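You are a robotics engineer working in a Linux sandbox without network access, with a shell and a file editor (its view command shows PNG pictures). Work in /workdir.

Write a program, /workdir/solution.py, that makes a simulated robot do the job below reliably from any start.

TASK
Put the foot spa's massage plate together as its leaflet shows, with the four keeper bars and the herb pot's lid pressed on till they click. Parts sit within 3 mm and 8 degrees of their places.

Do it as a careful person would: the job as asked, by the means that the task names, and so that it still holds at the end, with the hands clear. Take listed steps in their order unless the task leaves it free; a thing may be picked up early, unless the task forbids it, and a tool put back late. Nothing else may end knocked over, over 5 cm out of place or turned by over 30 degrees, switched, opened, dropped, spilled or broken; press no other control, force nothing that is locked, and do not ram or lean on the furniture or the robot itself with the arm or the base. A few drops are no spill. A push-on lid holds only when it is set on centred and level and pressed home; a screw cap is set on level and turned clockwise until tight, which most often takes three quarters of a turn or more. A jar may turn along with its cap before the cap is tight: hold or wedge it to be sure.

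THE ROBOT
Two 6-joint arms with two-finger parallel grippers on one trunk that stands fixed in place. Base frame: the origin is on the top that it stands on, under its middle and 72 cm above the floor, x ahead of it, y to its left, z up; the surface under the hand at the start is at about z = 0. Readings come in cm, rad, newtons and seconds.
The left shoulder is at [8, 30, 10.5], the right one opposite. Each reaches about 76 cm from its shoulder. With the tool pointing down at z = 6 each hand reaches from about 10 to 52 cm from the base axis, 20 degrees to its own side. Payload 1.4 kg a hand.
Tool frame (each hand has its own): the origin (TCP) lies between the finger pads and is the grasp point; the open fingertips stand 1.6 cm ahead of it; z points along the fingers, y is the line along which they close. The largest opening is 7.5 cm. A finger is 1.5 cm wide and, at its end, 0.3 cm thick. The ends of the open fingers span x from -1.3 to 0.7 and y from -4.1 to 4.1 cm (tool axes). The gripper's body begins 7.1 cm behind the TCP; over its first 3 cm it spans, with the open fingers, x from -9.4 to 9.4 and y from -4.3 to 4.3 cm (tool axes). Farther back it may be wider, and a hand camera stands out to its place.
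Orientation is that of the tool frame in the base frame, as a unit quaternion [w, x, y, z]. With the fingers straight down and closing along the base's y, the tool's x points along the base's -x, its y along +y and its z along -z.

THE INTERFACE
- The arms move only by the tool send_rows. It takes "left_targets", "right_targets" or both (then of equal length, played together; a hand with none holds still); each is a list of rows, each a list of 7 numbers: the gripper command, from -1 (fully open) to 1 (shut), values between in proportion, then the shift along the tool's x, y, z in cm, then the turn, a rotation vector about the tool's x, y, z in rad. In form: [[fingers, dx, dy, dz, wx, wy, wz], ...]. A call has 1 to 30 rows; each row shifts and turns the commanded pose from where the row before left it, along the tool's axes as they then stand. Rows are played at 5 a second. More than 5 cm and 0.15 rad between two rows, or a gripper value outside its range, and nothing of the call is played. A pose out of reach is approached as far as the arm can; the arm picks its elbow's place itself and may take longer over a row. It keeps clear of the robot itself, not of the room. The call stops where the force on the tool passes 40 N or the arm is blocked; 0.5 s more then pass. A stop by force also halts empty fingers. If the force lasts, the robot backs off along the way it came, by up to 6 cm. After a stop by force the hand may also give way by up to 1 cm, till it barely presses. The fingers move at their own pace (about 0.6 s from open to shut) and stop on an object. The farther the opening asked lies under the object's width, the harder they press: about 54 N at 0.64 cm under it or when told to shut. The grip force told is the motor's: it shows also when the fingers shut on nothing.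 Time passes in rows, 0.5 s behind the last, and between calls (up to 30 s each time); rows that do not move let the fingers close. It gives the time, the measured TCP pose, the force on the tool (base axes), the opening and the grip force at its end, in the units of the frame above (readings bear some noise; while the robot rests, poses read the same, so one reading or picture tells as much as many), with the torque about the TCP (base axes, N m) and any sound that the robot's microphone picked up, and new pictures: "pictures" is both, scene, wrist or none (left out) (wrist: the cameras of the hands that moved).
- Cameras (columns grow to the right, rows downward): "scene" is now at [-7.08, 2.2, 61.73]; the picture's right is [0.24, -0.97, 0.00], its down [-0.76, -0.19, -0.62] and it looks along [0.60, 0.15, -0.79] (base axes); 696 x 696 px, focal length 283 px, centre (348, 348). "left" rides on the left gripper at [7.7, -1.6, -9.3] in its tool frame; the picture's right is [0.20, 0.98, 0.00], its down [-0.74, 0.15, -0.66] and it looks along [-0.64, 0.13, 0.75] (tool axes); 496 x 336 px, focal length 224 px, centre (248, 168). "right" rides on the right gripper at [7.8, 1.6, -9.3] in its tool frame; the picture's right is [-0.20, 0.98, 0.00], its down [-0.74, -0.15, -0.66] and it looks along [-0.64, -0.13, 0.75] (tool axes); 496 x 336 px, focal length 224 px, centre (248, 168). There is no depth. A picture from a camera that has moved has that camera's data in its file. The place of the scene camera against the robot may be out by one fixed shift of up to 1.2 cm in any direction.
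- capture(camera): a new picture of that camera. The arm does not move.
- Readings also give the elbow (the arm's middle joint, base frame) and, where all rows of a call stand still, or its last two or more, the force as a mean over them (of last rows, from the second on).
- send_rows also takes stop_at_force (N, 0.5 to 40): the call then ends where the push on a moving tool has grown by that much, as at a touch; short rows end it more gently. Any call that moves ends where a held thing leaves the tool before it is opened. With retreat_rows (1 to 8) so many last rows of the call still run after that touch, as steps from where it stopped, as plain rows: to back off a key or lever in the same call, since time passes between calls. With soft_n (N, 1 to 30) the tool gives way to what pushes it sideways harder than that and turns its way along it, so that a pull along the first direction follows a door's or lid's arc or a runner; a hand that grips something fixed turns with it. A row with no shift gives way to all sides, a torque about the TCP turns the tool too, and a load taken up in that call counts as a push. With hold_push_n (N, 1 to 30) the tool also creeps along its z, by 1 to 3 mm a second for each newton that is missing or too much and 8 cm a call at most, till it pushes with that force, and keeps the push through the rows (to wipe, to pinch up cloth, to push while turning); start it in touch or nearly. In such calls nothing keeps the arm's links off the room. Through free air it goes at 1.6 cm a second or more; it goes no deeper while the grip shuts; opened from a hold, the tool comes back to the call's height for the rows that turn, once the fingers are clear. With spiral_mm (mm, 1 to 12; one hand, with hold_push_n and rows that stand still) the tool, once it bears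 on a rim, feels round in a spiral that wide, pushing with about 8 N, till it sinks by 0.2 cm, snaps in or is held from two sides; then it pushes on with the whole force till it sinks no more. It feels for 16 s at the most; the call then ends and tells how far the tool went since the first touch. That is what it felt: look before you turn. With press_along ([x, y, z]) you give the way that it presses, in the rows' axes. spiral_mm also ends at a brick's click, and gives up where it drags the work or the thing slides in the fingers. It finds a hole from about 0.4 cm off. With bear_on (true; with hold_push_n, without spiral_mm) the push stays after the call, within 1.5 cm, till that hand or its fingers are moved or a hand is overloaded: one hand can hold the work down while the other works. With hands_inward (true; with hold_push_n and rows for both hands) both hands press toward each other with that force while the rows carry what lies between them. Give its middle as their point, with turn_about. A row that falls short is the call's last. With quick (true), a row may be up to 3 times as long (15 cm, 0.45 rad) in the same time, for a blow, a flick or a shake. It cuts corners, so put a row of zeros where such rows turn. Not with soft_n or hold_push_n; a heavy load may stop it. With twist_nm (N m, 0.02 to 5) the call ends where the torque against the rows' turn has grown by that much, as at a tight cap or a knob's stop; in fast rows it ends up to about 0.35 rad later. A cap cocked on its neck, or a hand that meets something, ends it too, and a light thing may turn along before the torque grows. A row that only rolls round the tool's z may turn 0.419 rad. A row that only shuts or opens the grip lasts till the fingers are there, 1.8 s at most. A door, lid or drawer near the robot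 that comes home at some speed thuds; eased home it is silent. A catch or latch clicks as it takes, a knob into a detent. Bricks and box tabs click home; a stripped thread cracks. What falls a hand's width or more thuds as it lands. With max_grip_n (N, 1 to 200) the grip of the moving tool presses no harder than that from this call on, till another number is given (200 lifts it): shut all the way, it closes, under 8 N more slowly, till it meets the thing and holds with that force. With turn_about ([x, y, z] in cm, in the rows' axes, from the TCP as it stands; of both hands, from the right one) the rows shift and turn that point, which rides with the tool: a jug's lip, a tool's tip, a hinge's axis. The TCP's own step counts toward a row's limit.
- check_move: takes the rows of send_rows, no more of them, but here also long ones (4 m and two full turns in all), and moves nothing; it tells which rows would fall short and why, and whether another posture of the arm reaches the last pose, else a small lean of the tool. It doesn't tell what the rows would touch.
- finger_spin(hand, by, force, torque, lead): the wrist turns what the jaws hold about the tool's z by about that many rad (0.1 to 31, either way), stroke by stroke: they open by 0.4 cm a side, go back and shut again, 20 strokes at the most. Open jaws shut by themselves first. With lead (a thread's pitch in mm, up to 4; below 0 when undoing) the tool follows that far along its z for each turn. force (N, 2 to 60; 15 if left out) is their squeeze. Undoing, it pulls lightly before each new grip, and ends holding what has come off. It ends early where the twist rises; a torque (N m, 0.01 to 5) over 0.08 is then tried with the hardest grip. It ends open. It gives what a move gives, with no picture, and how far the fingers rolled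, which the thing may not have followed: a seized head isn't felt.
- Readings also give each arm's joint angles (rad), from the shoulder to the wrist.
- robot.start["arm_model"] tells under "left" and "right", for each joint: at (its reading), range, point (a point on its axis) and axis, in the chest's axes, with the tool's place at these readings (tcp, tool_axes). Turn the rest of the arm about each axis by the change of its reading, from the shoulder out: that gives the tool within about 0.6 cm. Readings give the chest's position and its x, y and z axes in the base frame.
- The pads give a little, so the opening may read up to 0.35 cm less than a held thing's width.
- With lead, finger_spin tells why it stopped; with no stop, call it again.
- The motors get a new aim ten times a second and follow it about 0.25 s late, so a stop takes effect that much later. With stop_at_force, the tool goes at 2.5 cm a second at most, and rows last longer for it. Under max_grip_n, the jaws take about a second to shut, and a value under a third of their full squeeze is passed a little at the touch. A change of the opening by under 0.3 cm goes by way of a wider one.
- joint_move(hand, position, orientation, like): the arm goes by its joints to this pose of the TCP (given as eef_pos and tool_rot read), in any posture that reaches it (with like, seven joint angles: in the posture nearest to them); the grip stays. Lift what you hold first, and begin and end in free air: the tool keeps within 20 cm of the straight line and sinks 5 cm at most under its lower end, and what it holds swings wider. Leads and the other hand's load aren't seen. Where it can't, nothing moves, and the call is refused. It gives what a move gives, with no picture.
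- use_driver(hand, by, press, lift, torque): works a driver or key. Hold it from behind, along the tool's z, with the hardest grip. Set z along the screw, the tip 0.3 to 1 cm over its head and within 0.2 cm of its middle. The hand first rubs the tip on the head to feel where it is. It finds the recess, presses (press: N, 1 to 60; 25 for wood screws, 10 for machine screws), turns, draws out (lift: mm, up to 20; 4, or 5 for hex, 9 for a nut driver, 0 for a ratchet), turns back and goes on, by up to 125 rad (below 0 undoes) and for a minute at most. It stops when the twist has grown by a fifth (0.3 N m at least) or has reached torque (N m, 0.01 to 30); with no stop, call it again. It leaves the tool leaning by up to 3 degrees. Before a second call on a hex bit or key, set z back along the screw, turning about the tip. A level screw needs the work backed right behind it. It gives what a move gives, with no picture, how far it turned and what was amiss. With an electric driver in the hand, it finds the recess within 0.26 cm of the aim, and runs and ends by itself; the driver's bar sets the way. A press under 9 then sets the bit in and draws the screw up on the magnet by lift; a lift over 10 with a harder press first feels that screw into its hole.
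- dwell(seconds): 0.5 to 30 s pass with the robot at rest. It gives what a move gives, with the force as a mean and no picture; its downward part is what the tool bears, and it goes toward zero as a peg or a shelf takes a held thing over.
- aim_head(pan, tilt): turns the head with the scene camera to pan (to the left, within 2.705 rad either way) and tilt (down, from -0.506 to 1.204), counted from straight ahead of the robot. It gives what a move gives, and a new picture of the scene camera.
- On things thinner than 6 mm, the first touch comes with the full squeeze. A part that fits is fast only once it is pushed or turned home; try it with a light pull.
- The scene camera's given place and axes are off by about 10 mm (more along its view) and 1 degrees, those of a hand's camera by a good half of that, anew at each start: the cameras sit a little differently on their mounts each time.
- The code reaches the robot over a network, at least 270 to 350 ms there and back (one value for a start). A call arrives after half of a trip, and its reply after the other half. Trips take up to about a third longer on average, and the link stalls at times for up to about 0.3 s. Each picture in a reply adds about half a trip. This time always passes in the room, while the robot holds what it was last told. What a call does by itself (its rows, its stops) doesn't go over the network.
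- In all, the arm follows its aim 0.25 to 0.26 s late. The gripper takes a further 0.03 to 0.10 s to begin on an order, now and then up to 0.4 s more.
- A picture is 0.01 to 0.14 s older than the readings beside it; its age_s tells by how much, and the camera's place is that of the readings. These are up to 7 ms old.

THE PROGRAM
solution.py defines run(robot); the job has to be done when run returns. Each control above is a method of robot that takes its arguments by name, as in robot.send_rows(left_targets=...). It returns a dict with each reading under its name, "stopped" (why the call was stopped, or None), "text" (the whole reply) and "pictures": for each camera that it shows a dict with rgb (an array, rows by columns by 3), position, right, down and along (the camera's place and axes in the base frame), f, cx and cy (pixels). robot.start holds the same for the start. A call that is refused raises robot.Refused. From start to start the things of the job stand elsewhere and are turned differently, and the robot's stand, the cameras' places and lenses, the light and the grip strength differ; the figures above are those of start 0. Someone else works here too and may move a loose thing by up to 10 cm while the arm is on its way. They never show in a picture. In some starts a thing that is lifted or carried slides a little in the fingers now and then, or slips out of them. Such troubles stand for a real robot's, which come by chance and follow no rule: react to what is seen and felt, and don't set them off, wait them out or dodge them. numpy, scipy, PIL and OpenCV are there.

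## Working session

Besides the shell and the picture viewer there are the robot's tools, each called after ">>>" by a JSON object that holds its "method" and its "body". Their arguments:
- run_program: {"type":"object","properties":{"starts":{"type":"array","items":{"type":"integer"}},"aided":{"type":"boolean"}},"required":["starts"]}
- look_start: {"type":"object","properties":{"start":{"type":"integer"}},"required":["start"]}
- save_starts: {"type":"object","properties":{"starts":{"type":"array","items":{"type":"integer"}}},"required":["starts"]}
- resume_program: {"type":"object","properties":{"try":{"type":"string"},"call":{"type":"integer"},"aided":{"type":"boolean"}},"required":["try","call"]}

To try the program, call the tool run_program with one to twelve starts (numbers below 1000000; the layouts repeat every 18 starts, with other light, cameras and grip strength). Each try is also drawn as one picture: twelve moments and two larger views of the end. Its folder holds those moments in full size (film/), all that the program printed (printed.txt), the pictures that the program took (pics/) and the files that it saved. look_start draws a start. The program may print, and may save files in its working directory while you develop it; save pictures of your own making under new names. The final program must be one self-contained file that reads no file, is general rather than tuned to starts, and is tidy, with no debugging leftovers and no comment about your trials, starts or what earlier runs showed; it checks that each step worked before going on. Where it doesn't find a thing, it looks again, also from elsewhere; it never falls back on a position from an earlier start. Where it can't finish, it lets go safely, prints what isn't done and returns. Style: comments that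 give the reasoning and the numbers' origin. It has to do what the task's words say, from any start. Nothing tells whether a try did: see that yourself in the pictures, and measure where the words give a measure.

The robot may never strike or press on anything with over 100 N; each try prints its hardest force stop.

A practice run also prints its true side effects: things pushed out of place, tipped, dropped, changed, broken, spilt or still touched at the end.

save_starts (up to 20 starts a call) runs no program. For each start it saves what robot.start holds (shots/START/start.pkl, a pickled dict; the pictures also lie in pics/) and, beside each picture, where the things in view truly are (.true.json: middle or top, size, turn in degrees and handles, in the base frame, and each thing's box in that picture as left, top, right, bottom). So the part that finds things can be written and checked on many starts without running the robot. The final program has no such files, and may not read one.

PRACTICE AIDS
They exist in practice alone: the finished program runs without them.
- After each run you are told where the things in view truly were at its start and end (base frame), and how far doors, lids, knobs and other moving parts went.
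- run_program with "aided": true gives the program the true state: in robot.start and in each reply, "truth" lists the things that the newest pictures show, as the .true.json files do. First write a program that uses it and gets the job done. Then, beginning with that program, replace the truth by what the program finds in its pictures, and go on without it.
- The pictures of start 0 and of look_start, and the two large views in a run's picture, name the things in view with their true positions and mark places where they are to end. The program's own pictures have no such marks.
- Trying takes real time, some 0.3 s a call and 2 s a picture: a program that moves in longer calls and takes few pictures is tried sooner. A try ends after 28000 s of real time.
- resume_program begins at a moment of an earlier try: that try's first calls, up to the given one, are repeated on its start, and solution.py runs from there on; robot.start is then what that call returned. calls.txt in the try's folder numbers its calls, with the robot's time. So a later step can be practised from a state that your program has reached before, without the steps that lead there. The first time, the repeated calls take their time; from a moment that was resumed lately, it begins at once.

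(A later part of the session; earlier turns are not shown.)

```bash
cd /workdir && cat src/head.txt && cat src/j_bench.py
```

```text
"""Puts the foot spa's massage plate together in the order of its leaflet.

The scene camera finds the plate and the loose parts by colour.  The arms' readings are off by more
than the parts' clearances, so each hand's camera fits a model of the plate to its pictures, which
tells where the hand truly is, and a model of the part, which tells how that lies in the fingers.
Each part is lined up over its seat and lowered, or pressed till it clicks, and then looked at.
After a slip, a miss or a stop, the table is surveyed again and the step is repeated.
"""
from i_survey import *
# --------------------------------------------------------------------------------------
# The bench: where everything is known to be, and how pictures tell that.
# --------------------------------------------------------------------------------------


class Part:
    def __init__(self, kind, T):
        self.kind, self.T = kind, T
        self.upright = True              # a bar may lie on its side or on its back; T leaves that out
        self.on_back = False             # known from a try, whatever its holes look like


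class Seat:
    def __init__(self, kind, T):
        self.kind, self.T, self.filled = kind, T, False


def level_pose(kind, place, yaw):
    """A part at rest, with its long side along that yaw."""
    return yawed(place, yaw + kind.lies * np.pi / 2) @ pose(R=kind.rest)


def screen_of(blocks):
    screen = Shape()
    for T, (a, b, r, h) in blocks:
        screen.solid(apply(T, list(itertools.product((-a - r, a + r), (-b - r, b + r), (-h, h)))))
    return screen


def in_sight(view, screen, points, margin=0.8):
    """Which points the picture shows past the screen, and steeply enough to tell where they are."""
    view = copy.copy(view)
    view.screens = view.screens + [(screen, inv(view.T), margin)]
    return view.shows(Shape(), inv(view.T), points) & (unit(view.T[:3, 3] - points)[:, 2] > np.cos(63 * DEG))


def merit(fit):
    """Of two equally clean fits, the one that explains more is the likelier."""
    return fit.share * fit.count ** 0.25


class Bench:
    def __init__(self, plate):
        self.plate = plate               # all sightings are referred to this pose
        self.seats = [Seat(kind, plate @ pose(p, kind.rest)) for kind, places in STEPS.items() for p in places]
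        self.loose = []
        self.ground, self.clutter = moved(plate, GROUND), moved(plate, CLUTTER)
        self.misses = []                 # (kind, place) where a close look found no such part

    def things(self, but=None):
        """The parts as blocks."""
        return [(thing.T, thing.kind.size) for thing in self.loose + self.filled() if thing is not but]

    def blocks(self, but=None):
        return moved(self.plate, FIXTURES + LEAFLET) + ROBOT + self.things(but)

    def filled(self):
        return [seat for seat in self.seats if seat.filled]

    def free(self, kind):
        return [seat for seat in self.seats if seat.kind is kind and not seat.filled]

    def missing(self, kind):
        return len(self.free(kind)) - sum(part.kind is kind for part in self.loose)

    def forget(self, part):
        """The part is not where it was thought to be."""
        self.misses.append((part.kind, part.T[:3, 3]))
        self.loose.remove(part)

    def outside(self, points):
        """How far outside the board these points lie."""
        return off_board(*apply(inv(self.plate), points).T[:2])

    def rested(self, kind, T):
        """T raised or lowered till the part just touches the board or the table."""
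        points = apply(T, kind.balls[:, :3])
        return shifted(T, EZ * (np.where(self.outside(points) < 0, MAT, 0) - points[:, 2]).max())

    def settled(self, T):
        """A bar at T's place and yaw, leaning on the board's edge as far as brings its middle lowest."""
        leans = yawed(T[:3, 3], yaw_of(T)) @ turns(1, np.arange(-8, 8.1, 0.5) * DEG)[:, None] @ turns(0, np.arange(-30, 31, 3) * DEG)
        leans = leans.reshape(-1, 4, 4)
        underside = np.array(list(itertools.product(np.linspace(-7.4, 7.4, 38), np.linspace(-0.6, 0.6, 7), [-BAR.height], [1])))
        points = (underside @ leans.transpose(0, 2, 1))[..., :3]
        rise = (np.where(self.outside(points).T < 0, MAT, 0) - points[..., 2]).max(axis=1)
        return shifted(leans[rise.argmin()], EZ * rise.min())

    def is_beside(self, part):
        """Whether it is a bar that lies on the table, close to the board."""
        return part.kind is BAR and part.T[2, 3] < MAT and 0 < self.outside(part.T[:3, 3]) < 2.5

    # ---- From afar.

    def spot(self, view, white, blocks, least=0.27):
        """Adds those of the parts not yet accounted for that the picture shows.

        Parts in the open score 0.4 to 0.9, the edges of other things up to about 0.25.
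        """
        tint = tints(from_above(view, 1.6), white)           # 1.6: the height of most parts' middles
        x, y, _ = np.moveaxis(apply(inv(self.plate), TABLE), -1, 0)
        on_plate = (np.abs(x - 0.5) < 10) & (np.abs(y) < 14.5)
        plain = tint["mat"] + tint["wood"] + on_plate * (tint["white"] + tint["grey"])
        tint["white"], tint["grey"] = tint["white"] * ~on_plate, tint["grey"] * ~on_plate
        eye, coarse = view.T[:3, 3], TABLE[2::4, 2::4] + EZ * 1.6
        for kind, looks in LOOKS.items():
            if self.missing(kind) > 0:
                screen = screen_of(moved(self.plate, LEAFLET) + self.things() + blocks)
                seen = in_sight(view, screen, coarse.reshape(-1, 3)).reshape(coarse.shape[:2])
                seen = np.kron(seen, np.ones((4, 4))) > 0
                found = blobs(seen * sum(weight * tint[colour] for colour, weight in looks.items()),
                              np.where(seen, plain, 0.6), kind, self.missing(kind) + 2)
                ranked = []
                for score, place, yaw in found:
                    height = self.rested(kind, level_pose(kind, place, yaw))[2, 3]
                    place = eye + (place + EZ * 1.6 - eye) * (eye[2] - height) / (eye[2] - 1.6)
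                    score -= 0.17 * sum(k is kind and norm(p - place) < 2.5 for k, p in self.misses)
                    ranked.append((score, Part(kind, level_pose(kind, place, yaw))))
                ranked.sort(key=lambda pair: -pair[0])
                self.loose += [part for score, part in ranked[:self.missing(kind)] if score > least]

    # ---- From close by, with a hand's camera.

    def look(self, arm):
        """A picture whose camera pose is corrected by the plate, where enough of that shows."""
        view = arm.look()
        hand = view.screens
        model, covers = copy.deepcopy(PLATE), [(arm.load.kind, arm.tool @ arm.hold)] if arm.load else []
        for seat in self.filled():
            if seat.kind is BAR:         # a bar that has clicked sits exactly, and stands in for its wall
                model.add(BAR.shape, inv(self.plate) @ seat.T)
            else:
                covers.append((seat.kind, seat.T))
        view.screens = hand + [(kind.shape, inv(view.T) @ T, 0.25) for kind, T in covers]
        view.fixed = self.fix(arm, view, model)
        if view.fixed and arm.white is None:
            arm.white = white_of(view, self.plate)
        view.screens = hand
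        return view

    def fix(self, arm, view, model):
        """Learns the tool's true pose from the plate in the picture; tells whether that worked."""
        tool, doubt = arm.tool, arm.body.doubt(arm.q)
        lever = np.eye(6)                # from a twist of the plate to the same twist at the tool
        lever[:3, 3:] = np.cross(np.eye(3), self.plate[:3, 3] - tool[:3, 3])
        prior = lever.T @ inv(9 * doubt) @ lever
        unsure = np.sqrt(np.trace(doubt[3:, 3:])) > 1.5 * DEG
        fit = refine(view, model, self.plate, self.plate, prior, (8, 5, 3, 2, 2))
        if unsure or fit.share < 0.7 and fit.count > 100:
            guesses = [view.T @ pose(EZ * depth, rot(EZ * roll * DEG)) @ inv(view.T) @ self.plate
                       for depth in (-1.5, 0, 1.5) for roll in ((-6, -3, 0, 3, 6) if unsure else (0,))]
            fit = max(fit, locate(view, model, self.plate, prior, guesses, 60 if unsure else 20, 6),
                      key=lambda fit: fit.share)
        # Right fits bear out 70 to 95 % of the samples, wrong ones about half.
        if fit.share < 0.65 or fit.count < (200 if unsure else 80):
            return False
        true = self.plate @ inv(fit.T) @ tool
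        arm.residual = arm.body.learn(arm.q, true, lever @ inv(fit.information) @ lever.T)
        view.T = arm.tool @ arm.mount
        return True

    def ways_to_lie(self, kind, T):
        """Groups of (pose, doubt of its height, doubt of its tilt) for a part near T, the likeliest first."""
        along = T[:3, 2 if kind.lies else 0]
        level = self.rested(kind, level_pose(kind, T[:3, 3], np.arctan2(along[1], along[0])))
        along = level[:3, 2 if kind.lies else 0]
        across = np.cross(EZ, along)

        def leaned(axis, tilt):
            return nudged(level, np.r_[0, 0, 0, axis * tilt * DEG])

        x, y, _ = apply(inv(self.plate) @ level, kind.balls[:, :3]).T
        outside = off_board(x, y)
        if outside.min() < 0.7 and outside.max() > -0.7:     # a part across the board's edge may lean
            edge = np.argmax([x.mean() - BOARD_X[1], BOARD_X[0] - x.mean(), y.mean() - BOARD_Y[1], BOARD_Y[0] - y.mean()])
            down = self.plate[:3, :3] @ (EX, -EX, EY, -EY)[edge]
            if kind is BAR:
                leans = [leaned(across * np.sign(along @ down) * pitch - along * np.sign(across @ down) * roll, 1)
                         for pitch, roll in ((4, 0), (7, 0), (4, 12), (3, 24))]
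            else:
                leans = [leaned(np.cross(EZ, down), tilt) for tilt in (15, 24, 33)]
            yield [(level, 0.5, 1)] + [(self.rested(kind, lean), 0.5, 8) for lean in leans]
        else:
            yield [(level, 0.25, 1)]
        if (beyond(np.abs(x) - 8.5, np.abs(y) - 26.5) < 0).any():     # fallen on the plate or the cradles
            axes = (across,) if kind.lies or kind is BAR else (across, along)
            leans = [level] + [leaned(axis, tilt * (10 if kind is BAR else 22)) for axis in axes for tilt in (-1, 1)]
            yield [(shifted(lean, EZ * rise), 1, 12) for lean in leans for rise in (0.7, 2, 3.3)]

    def fit_near(self, view, kind, shape, near):
        """The best fit of a part near that pose, and whether it lies on the ground."""
        # The survey tells a bar's yaw to 3 degrees, a roller's to 12; the lid's holes repeat every 60.
        yaws = range(-30, 30, 10) if kind is LID else (-12, -6, 0, 6, 12) if kind.lies else (0,) if kind.round else (-4, 0, 4)
        fit = None
        for group in self.ways_to_lie(kind, near):
            fits = [locate(view, shape, T, spread([1.5, 1.5, height], [tilt, tilt, 40]),
                           [nudged(T, np.r_[0, 0, 0, T[:3, 2] * yaw * DEG if kind is LID else EZ * yaw * DEG]) for yaw in yaws],
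                           32, 3) for T, height, tilt in group]
            on_ground = fit is None or merit(fit) > max(map(merit, fits)) - 0.2
            if fit is None or not on_ground:
                fit = max(fits, key=merit)
            if fit.share > 0.8:
                break
        if kind is BAR and on_ground:    # so thin a thing shows its distance poorly; how it must rest tells more
            rest = self.settled(fit.T)
            eye = view.T[:3, 3]
            rest = self.settled(shifted(fit.T, (fit.T[:3, 3] - eye) * (rest[2, 3] - fit.T[2, 3]) / (fit.T[2, 3] - eye[2])))
            tight = refine(view, shape, rest, rest, spread([1, 1, 0.03 if view.fixed else 0.08], [1, 0.3, 9], rest[:3, :3]))
            if tight.share > fit.share - 0.07:
                fit = tight
        return fit, on_ground

    def sight(self, arm, part, view):
        """Fits a loose part near where it is expected; tells whether it is there."""
        kind = part.kind
        view.screens += [(shape, inv(view.T) @ self.plate, 0.05) for shape in (CRADLES, PLATE)]
        fit, on_ground = self.fit_near(view, kind, kind.shape, part.T)
        if kind is BAR and fit.share < 0.8:      # it may show no holes, or have been seen only in part
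            for along in (0, -4, 4):
                other = self.fit_near(view, kind, BAR_ON_SIDE, part.T @ pose(EX * along))
                if merit(other[0]) > merit(fit) + 0.1:
                    fit, on_ground = other
                if fit.share > 0.85:
                    break
        if fit.count < 30 or fit.share < 0.6 + 0.4 * self.ground_share(view, arm.white, kind, fit.T):
            return False
        # What a part on the ground seems to lack or exceed in height is the arm's error.
        drop = self.rested(kind, fit.T)[2, 3] - fit.T[2, 3]
        drop *= on_ground and abs(drop) < 0.5 and kind.round and not kind.lies and not view.fixed
        part.T = shifted(fit.T, EZ * drop)
        arm.residual[2] += drop
        part.upright = kind is not BAR or self.shows_top(view, fit.T) and not part.on_back
        return True

    @staticmethod
    def ground_share(view, white, kind, T):
        """How much mat, wood or cloth shows where the part would be; their rims and folds can fit an outline."""
        points = apply(inv(view.T) @ T, 0.6 * kind.balls[:, :3])
        points = points[view.shows(Shape(), np.eye(4), points)]
        if not len(points):
            return 1
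        tint = tints(sample(view.rgb, view.pixels(points))[:, None].clip(0), white)
        return sum(tint[name] for name in tint if name in ("mat", "wood") or "cloth" in name).mean()

    @staticmethod
    def shows_top(view, T):
        """Whether the face that a bar turns up has holes, and not the countersunk ones of its back."""
        M, holes = inv(view.T) @ T, BAR.shape.spots[:, :3]
        holes = holes[view.shows(BAR.shape, M, holes)]
        if not len(holes):
            return True
        points = apply(M, holes)
        found, depth = find_spots(view.rgb, view.pixels(points), 0.85 * view.f * 0.28 / points[:, 2], 2)
        # A plain hole's rim has a radius of 0.28, a countersunk one's of 0.39.
        angles = np.arange(24) * np.pi / 12
        rings = np.multiply.outer((0.24, 0.32, 0.36, 0.44), np.c_[np.cos(angles), np.sin(angles), 0 * angles])
        for hole, shift in zip(holes[depth > 0.12], (found - view.pixels(points))[depth > 0.12]):
            log = np.log(sample(view.rgb, view.pixels(apply(M, hole + rings)) + shift).mean(axis=2) + 10)
            if np.abs(log[3] - log[2]).mean() > 0.75 * np.abs(log[1] - log[0]).mean():
                return False
        return depth.max() > 0.07

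    @staticmethod
    def find_in_hand(arm, view, first_hold):
        """Updates the held part's pose in the hand, where it may have slid or swung; tells if it was seen."""
        tool, shape = arm.tool, arm.load.kind.shape
        expected, axes = tool @ arm.hold, tool[:3, :3]
        fit = locate(view, shape, expected, spread([0.2, 0.06, 0.15], [2, 3, 2], axes), [expected], 6, 2)
        if fit.share < 0.9:
            pinch = pose(EZ * 1.2)
            guesses = [tool @ pinch @ pose(EZ * depth, rot(EY * pitch * DEG)) @ inv(pinch) @ first_hold
                       for depth in (-0.4, 0.2, 0.8) for pitch in range(-32, 33, 8)]
            wide = locate(view, shape, tool @ first_hold, spread([1, 0.06, 0.6], [2, 20, 2], axes), guesses, 25, 8)
            if merit(wide) > merit(fit) + 0.2:
                fit = wide
        if fit.share > 0.5:
            arm.hold = inv(tool) @ fit.T
        return fit.share > 0.5

    @staticmethod
    def is_on(seat, T):
        """Within the task's 3 mm and 8 degrees; one camera tells depth, here mostly height, less well."""
        miss = twist_between(seat.kind.like(seat.T, T), T)
        turn = np.cross(miss[3:], T[:3, 0]) if seat.kind is BAR else miss[3:]
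        return norm(miss[:3] * [1, 1, 0.7]) < 0.3 and norm(turn) < 5.5 * DEG

    def shows_seated(self, view, seat, T):
        """Whether the picture shows a part in the seat, turned about as T is."""
        T = seat.kind.like(seat.T, T)
        view.screens.append((PLATE, inv(view.T) @ self.plate, 0))
        fit = locate(view, seat.kind.shape, T, spread(0.4, 5), [T], 8, 2)
        return fit.share > 0.6 and self.is_on(seat, fit.T)

    # ---- Free places.

    def stages(self, part):
        """Poses on the free mat before the plate in which to put a part down for a better grip."""
        kind = part.kind
        return self.free_places(part, (-19, -17, -14.5), range(0, 360 if kind is BAR else 180 if kind.lies else 1, 30))

    def brinks(self, part):
        """Poses in which a bar lies safely on the mat with one end out over the board's near edge."""
        return self.free_places(part, [BOARD_X[0] + 3.2], (-20, 0, 20, 160, 180, 200))

    def free_places(self, part, xs, yaws):
        kind = part.kind
        poses = np.array([self.plate @ level_pose(kind, (x, y, kind.height), yaw * DEG)
                          for x in xs for y in range(-24, 25, 4) for yaw in yaws])
        gap = clearance(poses, kind.balls, self.blocks(part) + self.ground[2:])
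        return poses[gap >= min(1.2, gap.max())]
```

```bash
cd /workdir && cat src/f_room.py src/g_arm.py src/h_plan.py
```

```text
from e_body import *
# --------------------------------------------------------------------------------------
# Room: what the hand must keep clear of.  A block is (pose, (a, b, r, h)): an upright prism of
# half height h on a rectangle of half sides a and b that is rounded out by r.
# --------------------------------------------------------------------------------------

TIPS = (0, 0, 1.64)                  # the point between the fingertips, in the tool's frame
BOARD_X, BOARD_Y = (-23.8, 10.2), (-29, 29)       # the work board, in the plate's frame


def box_block(xs, ys, zs):
    middle, half = np.mean([xs, ys, zs], axis=1), np.ptp([xs, ys, zs], axis=1) / 2
    return pose(middle), (half[0], half[1], 0, half[2])


def drum_block(middle, radius, top):
    return pose((*middle, top / 2)), (0, 0, radius, top / 2)


def moved(T, blocks):
    return [(T @ B, size) for B, size in blocks]


GROUND = [box_block((-99, 99), (-99, 99), (-9, -MAT)), box_block(BOARD_X, BOARD_Y, (-9, 0)),
          box_block((-8.5, 8.5), (-13, 13), (-9, SLAB))]
FIXTURES = (
    [box_block((-7.5, 7.5), (y - 0.5, y + 0.5), (0, WALL)) for y in WALLS]
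    + [drum_block((x, y), 0.25, PEG) for x in PEGS for y in WALLS]
    + [drum_block(RING, 2.3, RING_TOP), drum_block(POST, 0.6, POST_TOP)]
    + [box_block((-7.3, 7.3), (y - 0.3, y + 0.3), (0, 1.9)) for y in (-25.95, -19.05, 19.05, 25.95)])
# The leaflet stands 1.5 cm behind the board and leans back by 20 degrees.
LEAFLET = moved(pose((11.7, 0, -MAT), rot(EY * 20 * DEG)), [box_block((0, 9), (-21, 21), (0, 30))])
# What a hand passes over on its way: a loose part may lie anywhere, and laundry beside the board.
CLUTTER = ([box_block((-99, 99), (-99, 99), (-9, 4.2))]
           + [box_block((-26, 30), (31 * k, 70 * k), (-9, 9.6)) for k in (-1, 1)])
# The feet of the camera's column and of the arms, and what stands on them, in the base frame.
FEET = [drum_block((0, 0), 6, 3)] + [box_block((2, 10), (y - 10, y + 10), (0, 0.9)) for y in (-30, 30)]
ROBOT = FEET + [drum_block((0, 0), 4.5, 60)] + [drum_block((6, y), 5.5, 13) for y in (-30, 30)]
# The robot's own guard against meeting itself is coarser than that.  These blocks, balls on the
# hand and a tube round the upper arm match what check_move refuses to within about 1 cm.
GUARDED = ([drum_block((-2, 0), 1, 60), drum_block((0, 0), 3.6, 5.2)]
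           + [b for y in (-30, 30) for b in (drum_block((6, y), 3.5, 14), box_block((4.2, 7.8), (y - 9, y + 9), (0, 5)))])
GUARD = np.array([(x, y * k, z, r) for k in (-1, 1) for x, y, z, r in
                  ((0, 2.5, 0.3, 2.7), (-3, 1.2, -7, 7.5), (8.3, 1.6, -12.8, 2.9), (-7.3, 4.6, -17.6, 3.2))])
UPPER_ARM = 2.9


def clearance(poses, balls, blocks):
    """For each pose, how near balls (x, y, z, radius) that ride with it come to the blocks."""
    points = (balls[:, :3] @ poses[:, :3, :3].transpose(0, 2, 1) + poses[:, None, :3, 3]).astype(np.float32)
    low, high = points.min(axis=(0, 1)) - 3, points.max(axis=(0, 1)) + 3
    least = np.full(len(poses), 3.0)     # beyond 3 cm, all is equally clear
    for T, (a, b, r, h) in blocks:
        extent = np.abs(T[:3, :3]) @ [a + r, b + r, h]
        if (T[:3, 3] + extent > low).all() and (T[:3, 3] - extent < high).all():
            x, y, z = np.moveaxis(np.abs((points - np.float32(T[:3, 3])) @ np.float32(T[:3, :3])), -1, 0)
            least = np.minimum(least, (beyond(beyond(x - a, y - b) - r, z - h) - balls[:, 3]).min(axis=1))
    return least


def beyond(u, v):
    """The signed distance from the quadrant u < 0, v < 0."""
    return np.hypot(np.maximum(u, 0), np.maximum(v, 0)) + np.minimum(np.maximum(u, v), 0)


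def off_board(x, y):
    """How far outside the board a place in the plate's frame lies; negative on the board."""
    return beyond(np.abs(x - np.mean(BOARD_X)) - np.ptp(BOARD_X) / 2, np.abs(y) - BOARD_Y[1])


@functools.lru_cache(maxsize=8)
def hand_balls(opening):
    """The hand as balls; those far from the fingertips are larger, as their places are less sure."""
    balls = []
    for z in (1.64, 1.2, 0.7, 0.2, -0.4, -1.1, -2, -3, -4, -5, -6):
        flare = np.interp(-z, (-1.64, -0.24, 3.6, 6), (-0.64, -1.93, -5.4, -8))
        thick = np.interp(-z, (-1.64, 1.1, 4.8), (0.32, 0.8, 2.4))
        for t, side in itertools.product(np.linspace(0, 1, 4), (-1, 1)):
            y = opening / 2 + thick * (1 - 0.4 * t)
            balls.append((0.55 + t * (flare - 0.55), side * y, z, 0.06 * (1.64 - z)))
        balls += [(x, side * opening / 2, z, 0) for x in (0.55, flare) for side in (-1, 1) if z > 1]
    balls += [(x, y, z, 1.7) for x in (-8, -4.3, -0.5) for y in (-3.5, 0, 3.5) for z in (-7.2, -10, -13)]
    balls += [(7.8, y, -10.2, 2.5) for y in (-1.6, 1.6)] + [(4, 0, -11, 2.3), (-4.4, 0, -17, 5)]
    return np.array(balls)


# --------------------------------------------------------------------------------------
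# The kinds of part, the ways to grip them, and the leaflet's steps.
# --------------------------------------------------------------------------------------


class Kind:
    """A kind of part.

    size: its block.  width: what the fingers read on it.  entry: how far above its seat it can
    first meet the plate.  spins: the turns that leave it the same.  grips: lists of tool poses in
    its frame, the deepest and so the safest first.
    """

    def __init__(self, name, shape, size, width, entry, spins, grips, rest=np.eye(3), clicks=False):
        self.name, self.shape, self.size, self.width, self.entry = name, shape, size, width, entry
        self.spins, self.grips, self.rest, self.clicks = np.array(spins), np.concatenate(grips), rest, clicks
        self.shallowness = np.repeat(np.arange(len(grips)), len(grips[0]))
        a, b, r, h = size
        self.round, self.lies = r > 0, rest[2, 2] < 0.5
        self.height = r if self.lies else h      # of its middle over the ground
        rim = ([(r * np.cos(t), r * np.sin(t)) for t in np.arange(16) * np.pi / 8] if self.round
               else [(x, y) for x in np.linspace(-a, a, 31) for y in (-b, b)])
        self.balls = np.array([(x, y, z, 0) for x, y in rim for z in (-h, h)])

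    def like(self, T, other):
        """The pose T, turned within the kind's symmetry to lie nearest to the other pose."""
        if not self.round:
            return max(T @ self.spins, key=lambda S: S[:3, 0] @ other[:3, 0])
        axis = T[:3, 2] * (np.sign(T[:3, 2] @ other[:3, 2]) if self.lies else 1)
        return pose(T[:3, 3], turn_between(other[:3, 2], axis) @ other[:3, :3])


def grips_at(points, pinch=TIPS, R=DOWN):
    """Tool poses that put its point `pinch` on each point, pitched about the closing line."""
    return [pose(p, R @ rot(EY * pitch * DEG)) @ pose(-np.array(pinch))
            for p in points for pitch in np.arange(-42, 43, 7)]


def spins_about_z(count):
    return list(turns(2, np.arange(count) * 2 * np.pi / count))


def roller(colour, *outline):
    spins = [flip @ spin for flip in turns(0, np.array([0, np.pi])) for spin in spins_about_z(60)]
    return Kind(colour + " roller", roller_shape(*outline), (0, 0, 1.5, 2.85), 2.95, 2.2, spins,
                [grips_at([(0, 0, 0)], (-0.4, 0, z), rot(EY * np.pi / 2)) for z in (0.65, 1.05)], rot(EX * np.pi / 2))


BROWN = roller("brown", 1.44, 1.5, 1.5, 0.04, (-1.4, 0, 2.5))
ORANGE = roller("orange", 1.42, 1.19, 1.2, 0.1, (-1.1, 0, 2.5))
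TEAL = roller("teal", 1.48, 1.31, 1.33, 0.12, (2.5, -1.4, 0))
BAR = Kind("keeper bar", bar_shape(0.6, -0.58, 0.47, 7.49, PEGS), (7.5, 0.6, 0, 0.55), 1.13, 0.8, spins_about_z(2),
           [grips_at([(x, 0, z) for x in (-6, -2.5, 0, 2.5, 6)]) for z in (-0.3, -0.1, 0.1)], clicks=True)
POT = Kind("herb pot", pot_shape(), (0, 0, 1.9, 1.4), 3.7, 0.7, spins_about_z(24),
           [grips_at([(0, 0, z)]) for z in (-0.3, 0)])
PUMICE = Kind("pumice disc", pumice_shape(), (0, 0, 2.1, 1.7), 4.0, 1.2, spins_about_z(24),
              [grips_at([(0, 0, z)]) for z in (-1.2, -0.9)])
LID = Kind("herb pot lid", lid_shape(), (0, 0, 2.0, 0.8), 3.86, 0.55, spins_about_z(24),
           [grips_at([(0, 0, z)]) for z in (-0.5, -0.25)], clicks=True)

# The leaflet's steps 2 to 7, in order: each kind, and where its parts' middles go in the plate's frame.
STEPS = {BROWN: [(SLOTS[0], y, SLOT + 0.3) for y in LANES],
         ORANGE: [(SLOTS[1], y, SLOT + 0.3) for y in LANES],
         TEAL: [(SLOTS[2], y, SLOT + 0.3) for y in LANES],
         BAR: [(0, y, WALL + 0.55) for y in WALLS],
         POT: [(*RING, SLAB + 1.4)],
         PUMICE: [(*POST, SLAB + 1.7)],
         LID: [(*RING, SLAB + 2.8 + 0.3)]}
from f_room import *
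# --------------------------------------------------------------------------------------
# An arm's moves.  "Aims" are commanded poses; all other poses are true ones.
# --------------------------------------------------------------------------------------

OPEN = 7.5                           # the fingers' largest opening
GRIP_N = 30                          # enough to press a part home by friction, which takes under 15 N


class Trouble(Exception):
    """A step did not work out; the caller may try again."""


def way_out(T):
    """The most upward direction along which the fingers slide past what lies between them."""
    y = T[..., :3, 1]
    return unit(EZ - y[..., 2:] * y)


class Arm:
    def __init__(self, robot, side):
        self.robot, self.side = robot, side
        self.body = Body(robot.start, side)
        self.snaps = self.pops = 0       # how often a part was heard to click on, and to come off
        self.read(robot.start)
        self.aim, self.opening = self.reading, OPEN
        self.trail = np.zeros(6)         # by how much the aim leads the reading in a slow descent
        self.residual = np.zeros(6)      # by how much the last sighting corrects the body model here
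        self.load, self.hold = None, None    # the part in the fingers, and its pose in the tool's frame
        self.failures = []               # tool poses at which something went wrong
        self.mount = self.find_mount(View(robot.start["pictures"][side]))
        self.white = None                # the plate's colour in this camera
        self.park = self.leaning((16, 54 * np.sign(self.body.base[1, 3]), 14), 5 * DEG, 0)

    def read(self, reply):
        w, x, y, z = reply[self.side + "_tool_rot"]
        self.reading = pose(reply[self.side + "_eef_pos"], Rotation.from_quat([x, y, z, w]).as_matrix())
        self.q = self.body.inverse(self.reading)
        self.width = reply[self.side + "_gripper_width"]
        heard = str(reply.get("heard"))
        self.snaps += heard.count("snap")
        self.pops += heard.count("pop")

    def find_mount(self, view):
        """The camera's true pose on the hand, from where it sees the open fingers."""
        view.T = inv(self.reading) @ view.told
        guesses = [pose(view.T[:3, 2] * depth) for depth in np.arange(-1.6, 1.7, 0.4)]
        return inv(locate(view, hand_shape(OPEN), np.eye(4), spread(0.9, 0.6), guesses, 50, 9).T) @ view.T

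    @property
    def tool(self):
        return nudged(self.body.true_pose(self.q), self.residual)

    def leaning(self, place, pitch, roll):
        """The tool pointing down, pitched outward from the arm's foot and rolled about its axis."""
        x, y = np.array(place[:2]) - self.body.base[:2, 3]
        return pose(place, rot(EZ * np.arctan2(y, x)) @ rot(-EY * pitch) @ rot(EZ * roll) @ DOWN)

    def rows(self, aims):
        steps = inv([self.aim] + aims[:-1]) @ aims
        fingers = np.full(len(steps), 1 - 2 * self.opening / OPEN)
        return {self.side + "_targets": np.c_[fingers, steps[:, :3, 3], rotvec(steps[:, :3, :3])].tolist()}

    def play(self, aims, **options):
        """Sends the aims, and gives the last reply."""
        for first in range(0, len(aims), 30):
            some = aims[first:first + 30]
            reply = self.robot.send_rows(**self.rows(some), **options)
            self.read(reply)
            self.aim = some[-1]
            short = "out of reach" in reply["text"]
            if short or reply["stopped"]:
                self.aim, self.trail = self.reading, np.zeros(6)     # the robot does the same
            if self.load and self.width < self.load.kind.width - 0.5:
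                raise Trouble(f"the {self.load.kind.name} slipped out of the fingers")
            if reply["stopped"]:
                raise Trouble(reply["stopped"])
            if short and norm(twist_between(self.reading, some[-1]) / np.repeat([2, 0.2], 3)) > 1:
                raise Trouble(f"the {self.side} hand fell short")
        return reply

    def view(self, picture, opening):
        return View(picture, self.tool @ self.mount, [(hand_shape(round(opening, 1)), inv(self.mount), 0.15)])

    def look(self):
        """A picture from the hand at rest."""
        picture = self.play([self.aim], pictures="wrist")["pictures"][self.side]
        return self.view(picture, self.width)

    def set_fingers(self, opening):
        self.opening = min(opening, OPEN)
        self.play([self.aim] * 4, max_grip_n=GRIP_N)

    def aim_for(self, T):
        return nudged(self.body.forward(self.body.angles_for(nudged(T, -self.residual))), self.trail)

    def line(self, *legs):
        """Aims along straight lines; each leg is a pose and the cm that a row takes toward it."""
        aims = [self.aim]
        for T, pace in legs:
            start = aims[-1]
            twist = twist_between(start, self.aim_for(T))
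            count = int(max(norm(twist[:3]) / pace, norm(twist[3:]) / (0.1 * min(pace, 1))) + 0.999) or 1
            aims += [nudged(start, twist * (k + 1) / count) for k in range(count)]
        return aims[1:]

    def glide(self, *legs):
        aims = self.line(*legs)
        self.play(aims + aims[-1:])

    def is_at(self, T, within):
        """Height counts little: the joints stick and slip by up to 3 mm that way, which does no harm."""
        miss = twist_between(self.tool, T)
        return norm(miss[:2]) < within and abs(miss[2]) < 0.3 and norm(miss[3:]) < 20 * DEG * within

    def settle(self, T, within):
        """Brings the tool to T despite the joints' friction.

        The arm trails its aim by about the same amount whenever it has come slowly straight down.
        So it comes down to T, and hops up and comes down again with that amount added.
        """
        most = np.repeat([0.9, 0.06], 3)         # more than this is a touch, not friction
        for _ in range(4):
            top = shifted(T, 0.6 * EZ)
            self.glide((top, 0.7), (top, 1), (T, 0.21))
            self.trail = np.clip(twist_between(self.reading, self.aim), -most, most)
            if self.is_at(T, within):
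                break

    def sink(self, T):
        """Where the joints have stuck short of T, aims lower, by what adds 10 N at the most."""
        for level in (0.35, 0.7):
            if self.tool[2, 3] - T[2, 3] > 0.2:
                self.glide((shifted(T, -level * EZ), 0.2))

    def balls(self):
        balls = hand_balls(max(self.width, self.opening))
        if self.load:
            own = self.load.kind.balls
            balls = np.vstack([balls, np.c_[apply(self.hold, own[:, :3]), own[:, 3]]])
        return balls

    def guard_gap(self, q):
        """For each row of joint angles, how far the robot's guard is from stopping the hand."""
        poses, joints = self.body.forward(q), self.body.joints(q)
        points = GUARD[:, :3] @ poses[:, :3, :3].transpose(0, 2, 1) + (poses[:, :3, 3] - joints[:, 0])[:, None]
        link = (joints[:, 1] - joints[:, 0])[:, None]
        along = np.clip((points * link).sum(axis=2) / (link * link).sum(axis=2), 0, 1)[..., None]
        own = (norm(points - along * link, axis=2) - GUARD[:, 3]).min(axis=1) - UPPER_ARM
        return np.minimum(own, clearance(poses, GUARD, GUARDED))

    def sweep(self, stops):
        """Joint angles along straight lines in joint space, in steps that one row may take."""
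        path = [stops[0]]
        for a, b in zip(stops, stops[1:]):
            poses = self.body.forward(np.linspace(a, b, 9))
            steps = twist_between(poses[:-1], poses[1:])
            count = int(8 * max(norm(steps[:, :3], axis=1).max() / 3, norm(steps[:, 3:], axis=1).max() / 0.135)) + 1
            path += list(np.linspace(a, b, count + 1)[1:])
            if norm(b - a) > 0.02:
                path.append(b)           # the arm follows late, and would cut the corner

    def route(self, T, blocks, clutter):
        """Aims to T: up, across and down, as low as keeps 1.5 cm from everything.

        Near the robot itself, the hand first draws away toward the middle of its workspace.
        """
        body, balls = self.body, self.balls()
        first, last = body.inverse(self.aim), body.angles_for(T)
        ends = np.array([body.true_pose(first), T])
        wanted = min(1.5, clearance(ends, balls, blocks).min() - 0.1)
        guard_wanted = min(1, self.guard_gap(np.array([first, last])).min() - 0.1)
        near = norm(twist_between(*ends) / np.repeat([6, 0.7], 3)) < 1
        routes = []
        for detour, height in itertools.product((False, True), (0, 8, 10, 12, 14, 17)):
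            raised = shifted(ends, np.outer(np.maximum(height - ends[:, 2, 3], 0), EZ))
            high = list(np.clip(body.angles_for(raised), body.limits[:, 0] + 0.04, body.limits[:, 1] - 0.04))
            if detour:
                middle = self.leaning((30, 0.6 * body.base[1, 3], max(height, 14)), 10 * DEG, 0)
                high.insert(1, np.r_[body.inverse(middle)[:5], (first[5] + last[5]) / 2])
            path = self.sweep([first, *high, last])
            gap = min(clearance(body.true_pose(path), balls, blocks).min() - wanted,
                      self.guard_gap(path).min() - guard_wanted,
                      0 if near else clearance(body.true_pose(self.sweep(high)), balls, clutter).min())
            routes.append((gap, path[1:]))
            if gap >= 0:
                break
        return list(body.forward(max(routes, key=lambda route: route[0])[1]))

    def travel(self, T, blocks, clutter):
        aims = self.route(T, blocks, clutter)
        self.trail, self.residual = self.trail * np.r_[EZ, 0, 0, 0], np.zeros(6)
        self.play(aims)

    def is_allowed(self, standoff, T, blocks, clutter):
        """Asks the robot whether the hand may come to T, with 5 mm to spare all round, and lift from there."""
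        aims = self.route(standoff, blocks, clutter)
        aims = aims[::-1][::len(aims) // 23 + 1][::-1]
        aims += [self.aim_for(shifted(T, 0.5 * way)) for way in (0 * EX, EX, EY, -EX, -EY, 9 * EZ)]
        return "fall short" not in self.robot.check_move(**self.rows(aims))["text"]
from g_arm import *
# --------------------------------------------------------------------------------------
# Choosing grips.
# --------------------------------------------------------------------------------------

STANDOFF = 4.5                       # the hand looks from this far before it reaches for a part
TAKE_GAP, LEAVE_GAP = 1.2, 0.6       # how much wider than a part the fingers come, and go
ROLL_GAP = 1.2                       # so much wider, they let a bar turn over between them


def awkwardness(arm, poses, opening, ground, blocks, near=None):
    """A cost for coming down to each tool pose with the fingers so far open; inf if it can't be done.

    Each term is about 1 where its matter begins to be a nuisance.
    """
    body, flat = arm.body, poses.reshape(-1, 4, 4)
    cost = np.full(len(flat), np.inf)
    out = way_out(flat)
    q, raised, lifted = (body.angles_for(shifted(flat, way * STANDOFF)) for way in (0, out, EZ))
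    slack = np.min([body.slack(angles) for angles in (q, raised, lifted)], axis=0)
    tilt = np.arccos(np.clip(-flat[:, 2, 2], -1, 1))
    can = np.flatnonzero((slack > 0) & (tilt < 62 * DEG))
    balls = hand_balls(opening)
    if len(can):
        over = clearance(flat[can], balls, ground)
        can, over = can[over > 0], over[over > 0]
    if len(can):
        T = flat[can]
        gap = np.min([clearance(T, balls, blocks), clearance(shifted(T, out[can] * 1.5), balls, blocks),
                      clearance(shifted(T, out[can] * STANDOFF), hand_balls(OPEN), ground + blocks)], axis=0)
        guard = np.min([arm.guard_gap(angles[can]) for angles in (q, raised, lifted)], axis=0)
        # The camera judges places best when it looks down steeply.
        slant = np.arccos(unit(T[:, :3, :3] @ arm.mount[:3, 3])[:, 2])
        total = ((tilt[can] / (25 * DEG)) ** 2 + (0.25 / (slack[can] + 0.05)) ** 2
                 + 0.3 / (np.maximum(gap, 0) + 0.05) + 60 * np.maximum(-gap, 0)
                 + np.maximum(2 - over / 0.15, 0) ** 2 + np.maximum(2.5 - guard, 0) ** 2
                 + (np.maximum(slant - 42 * DEG, 0) / (12 * DEG)) ** 2)
        for failure in arm.failures:     # another try is made in another way
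            total += 6 * np.exp(-((twist_between(T, failure) / np.repeat([4, 0.4], 3)) ** 2).sum(axis=1))
        if near is not None:             # no change of mind for a small gain
            total += np.minimum(norm(twist_between(T, near)[:, 3:], axis=1) / 0.3, 2)
        # As a last resort, a finger may brush past something.
        cost[can] = np.where((gap > -0.25) & (guard > -0.5), total, np.inf)
    return cost.reshape(poses.shape[:-2])


def best_grips(arm, kind, T, grips, gap, ground, blocks, near=None):
    """For each grip on a part at T: the least cost over the part's spins, and that tool pose."""
    poses = T @ kind.spins @ grips[:, None]
    cost = awkwardness(arm, poses, kind.width + gap, ground, blocks, near)
    return cost.min(axis=1), poses[np.arange(len(cost)), cost.argmin(axis=1)]
```

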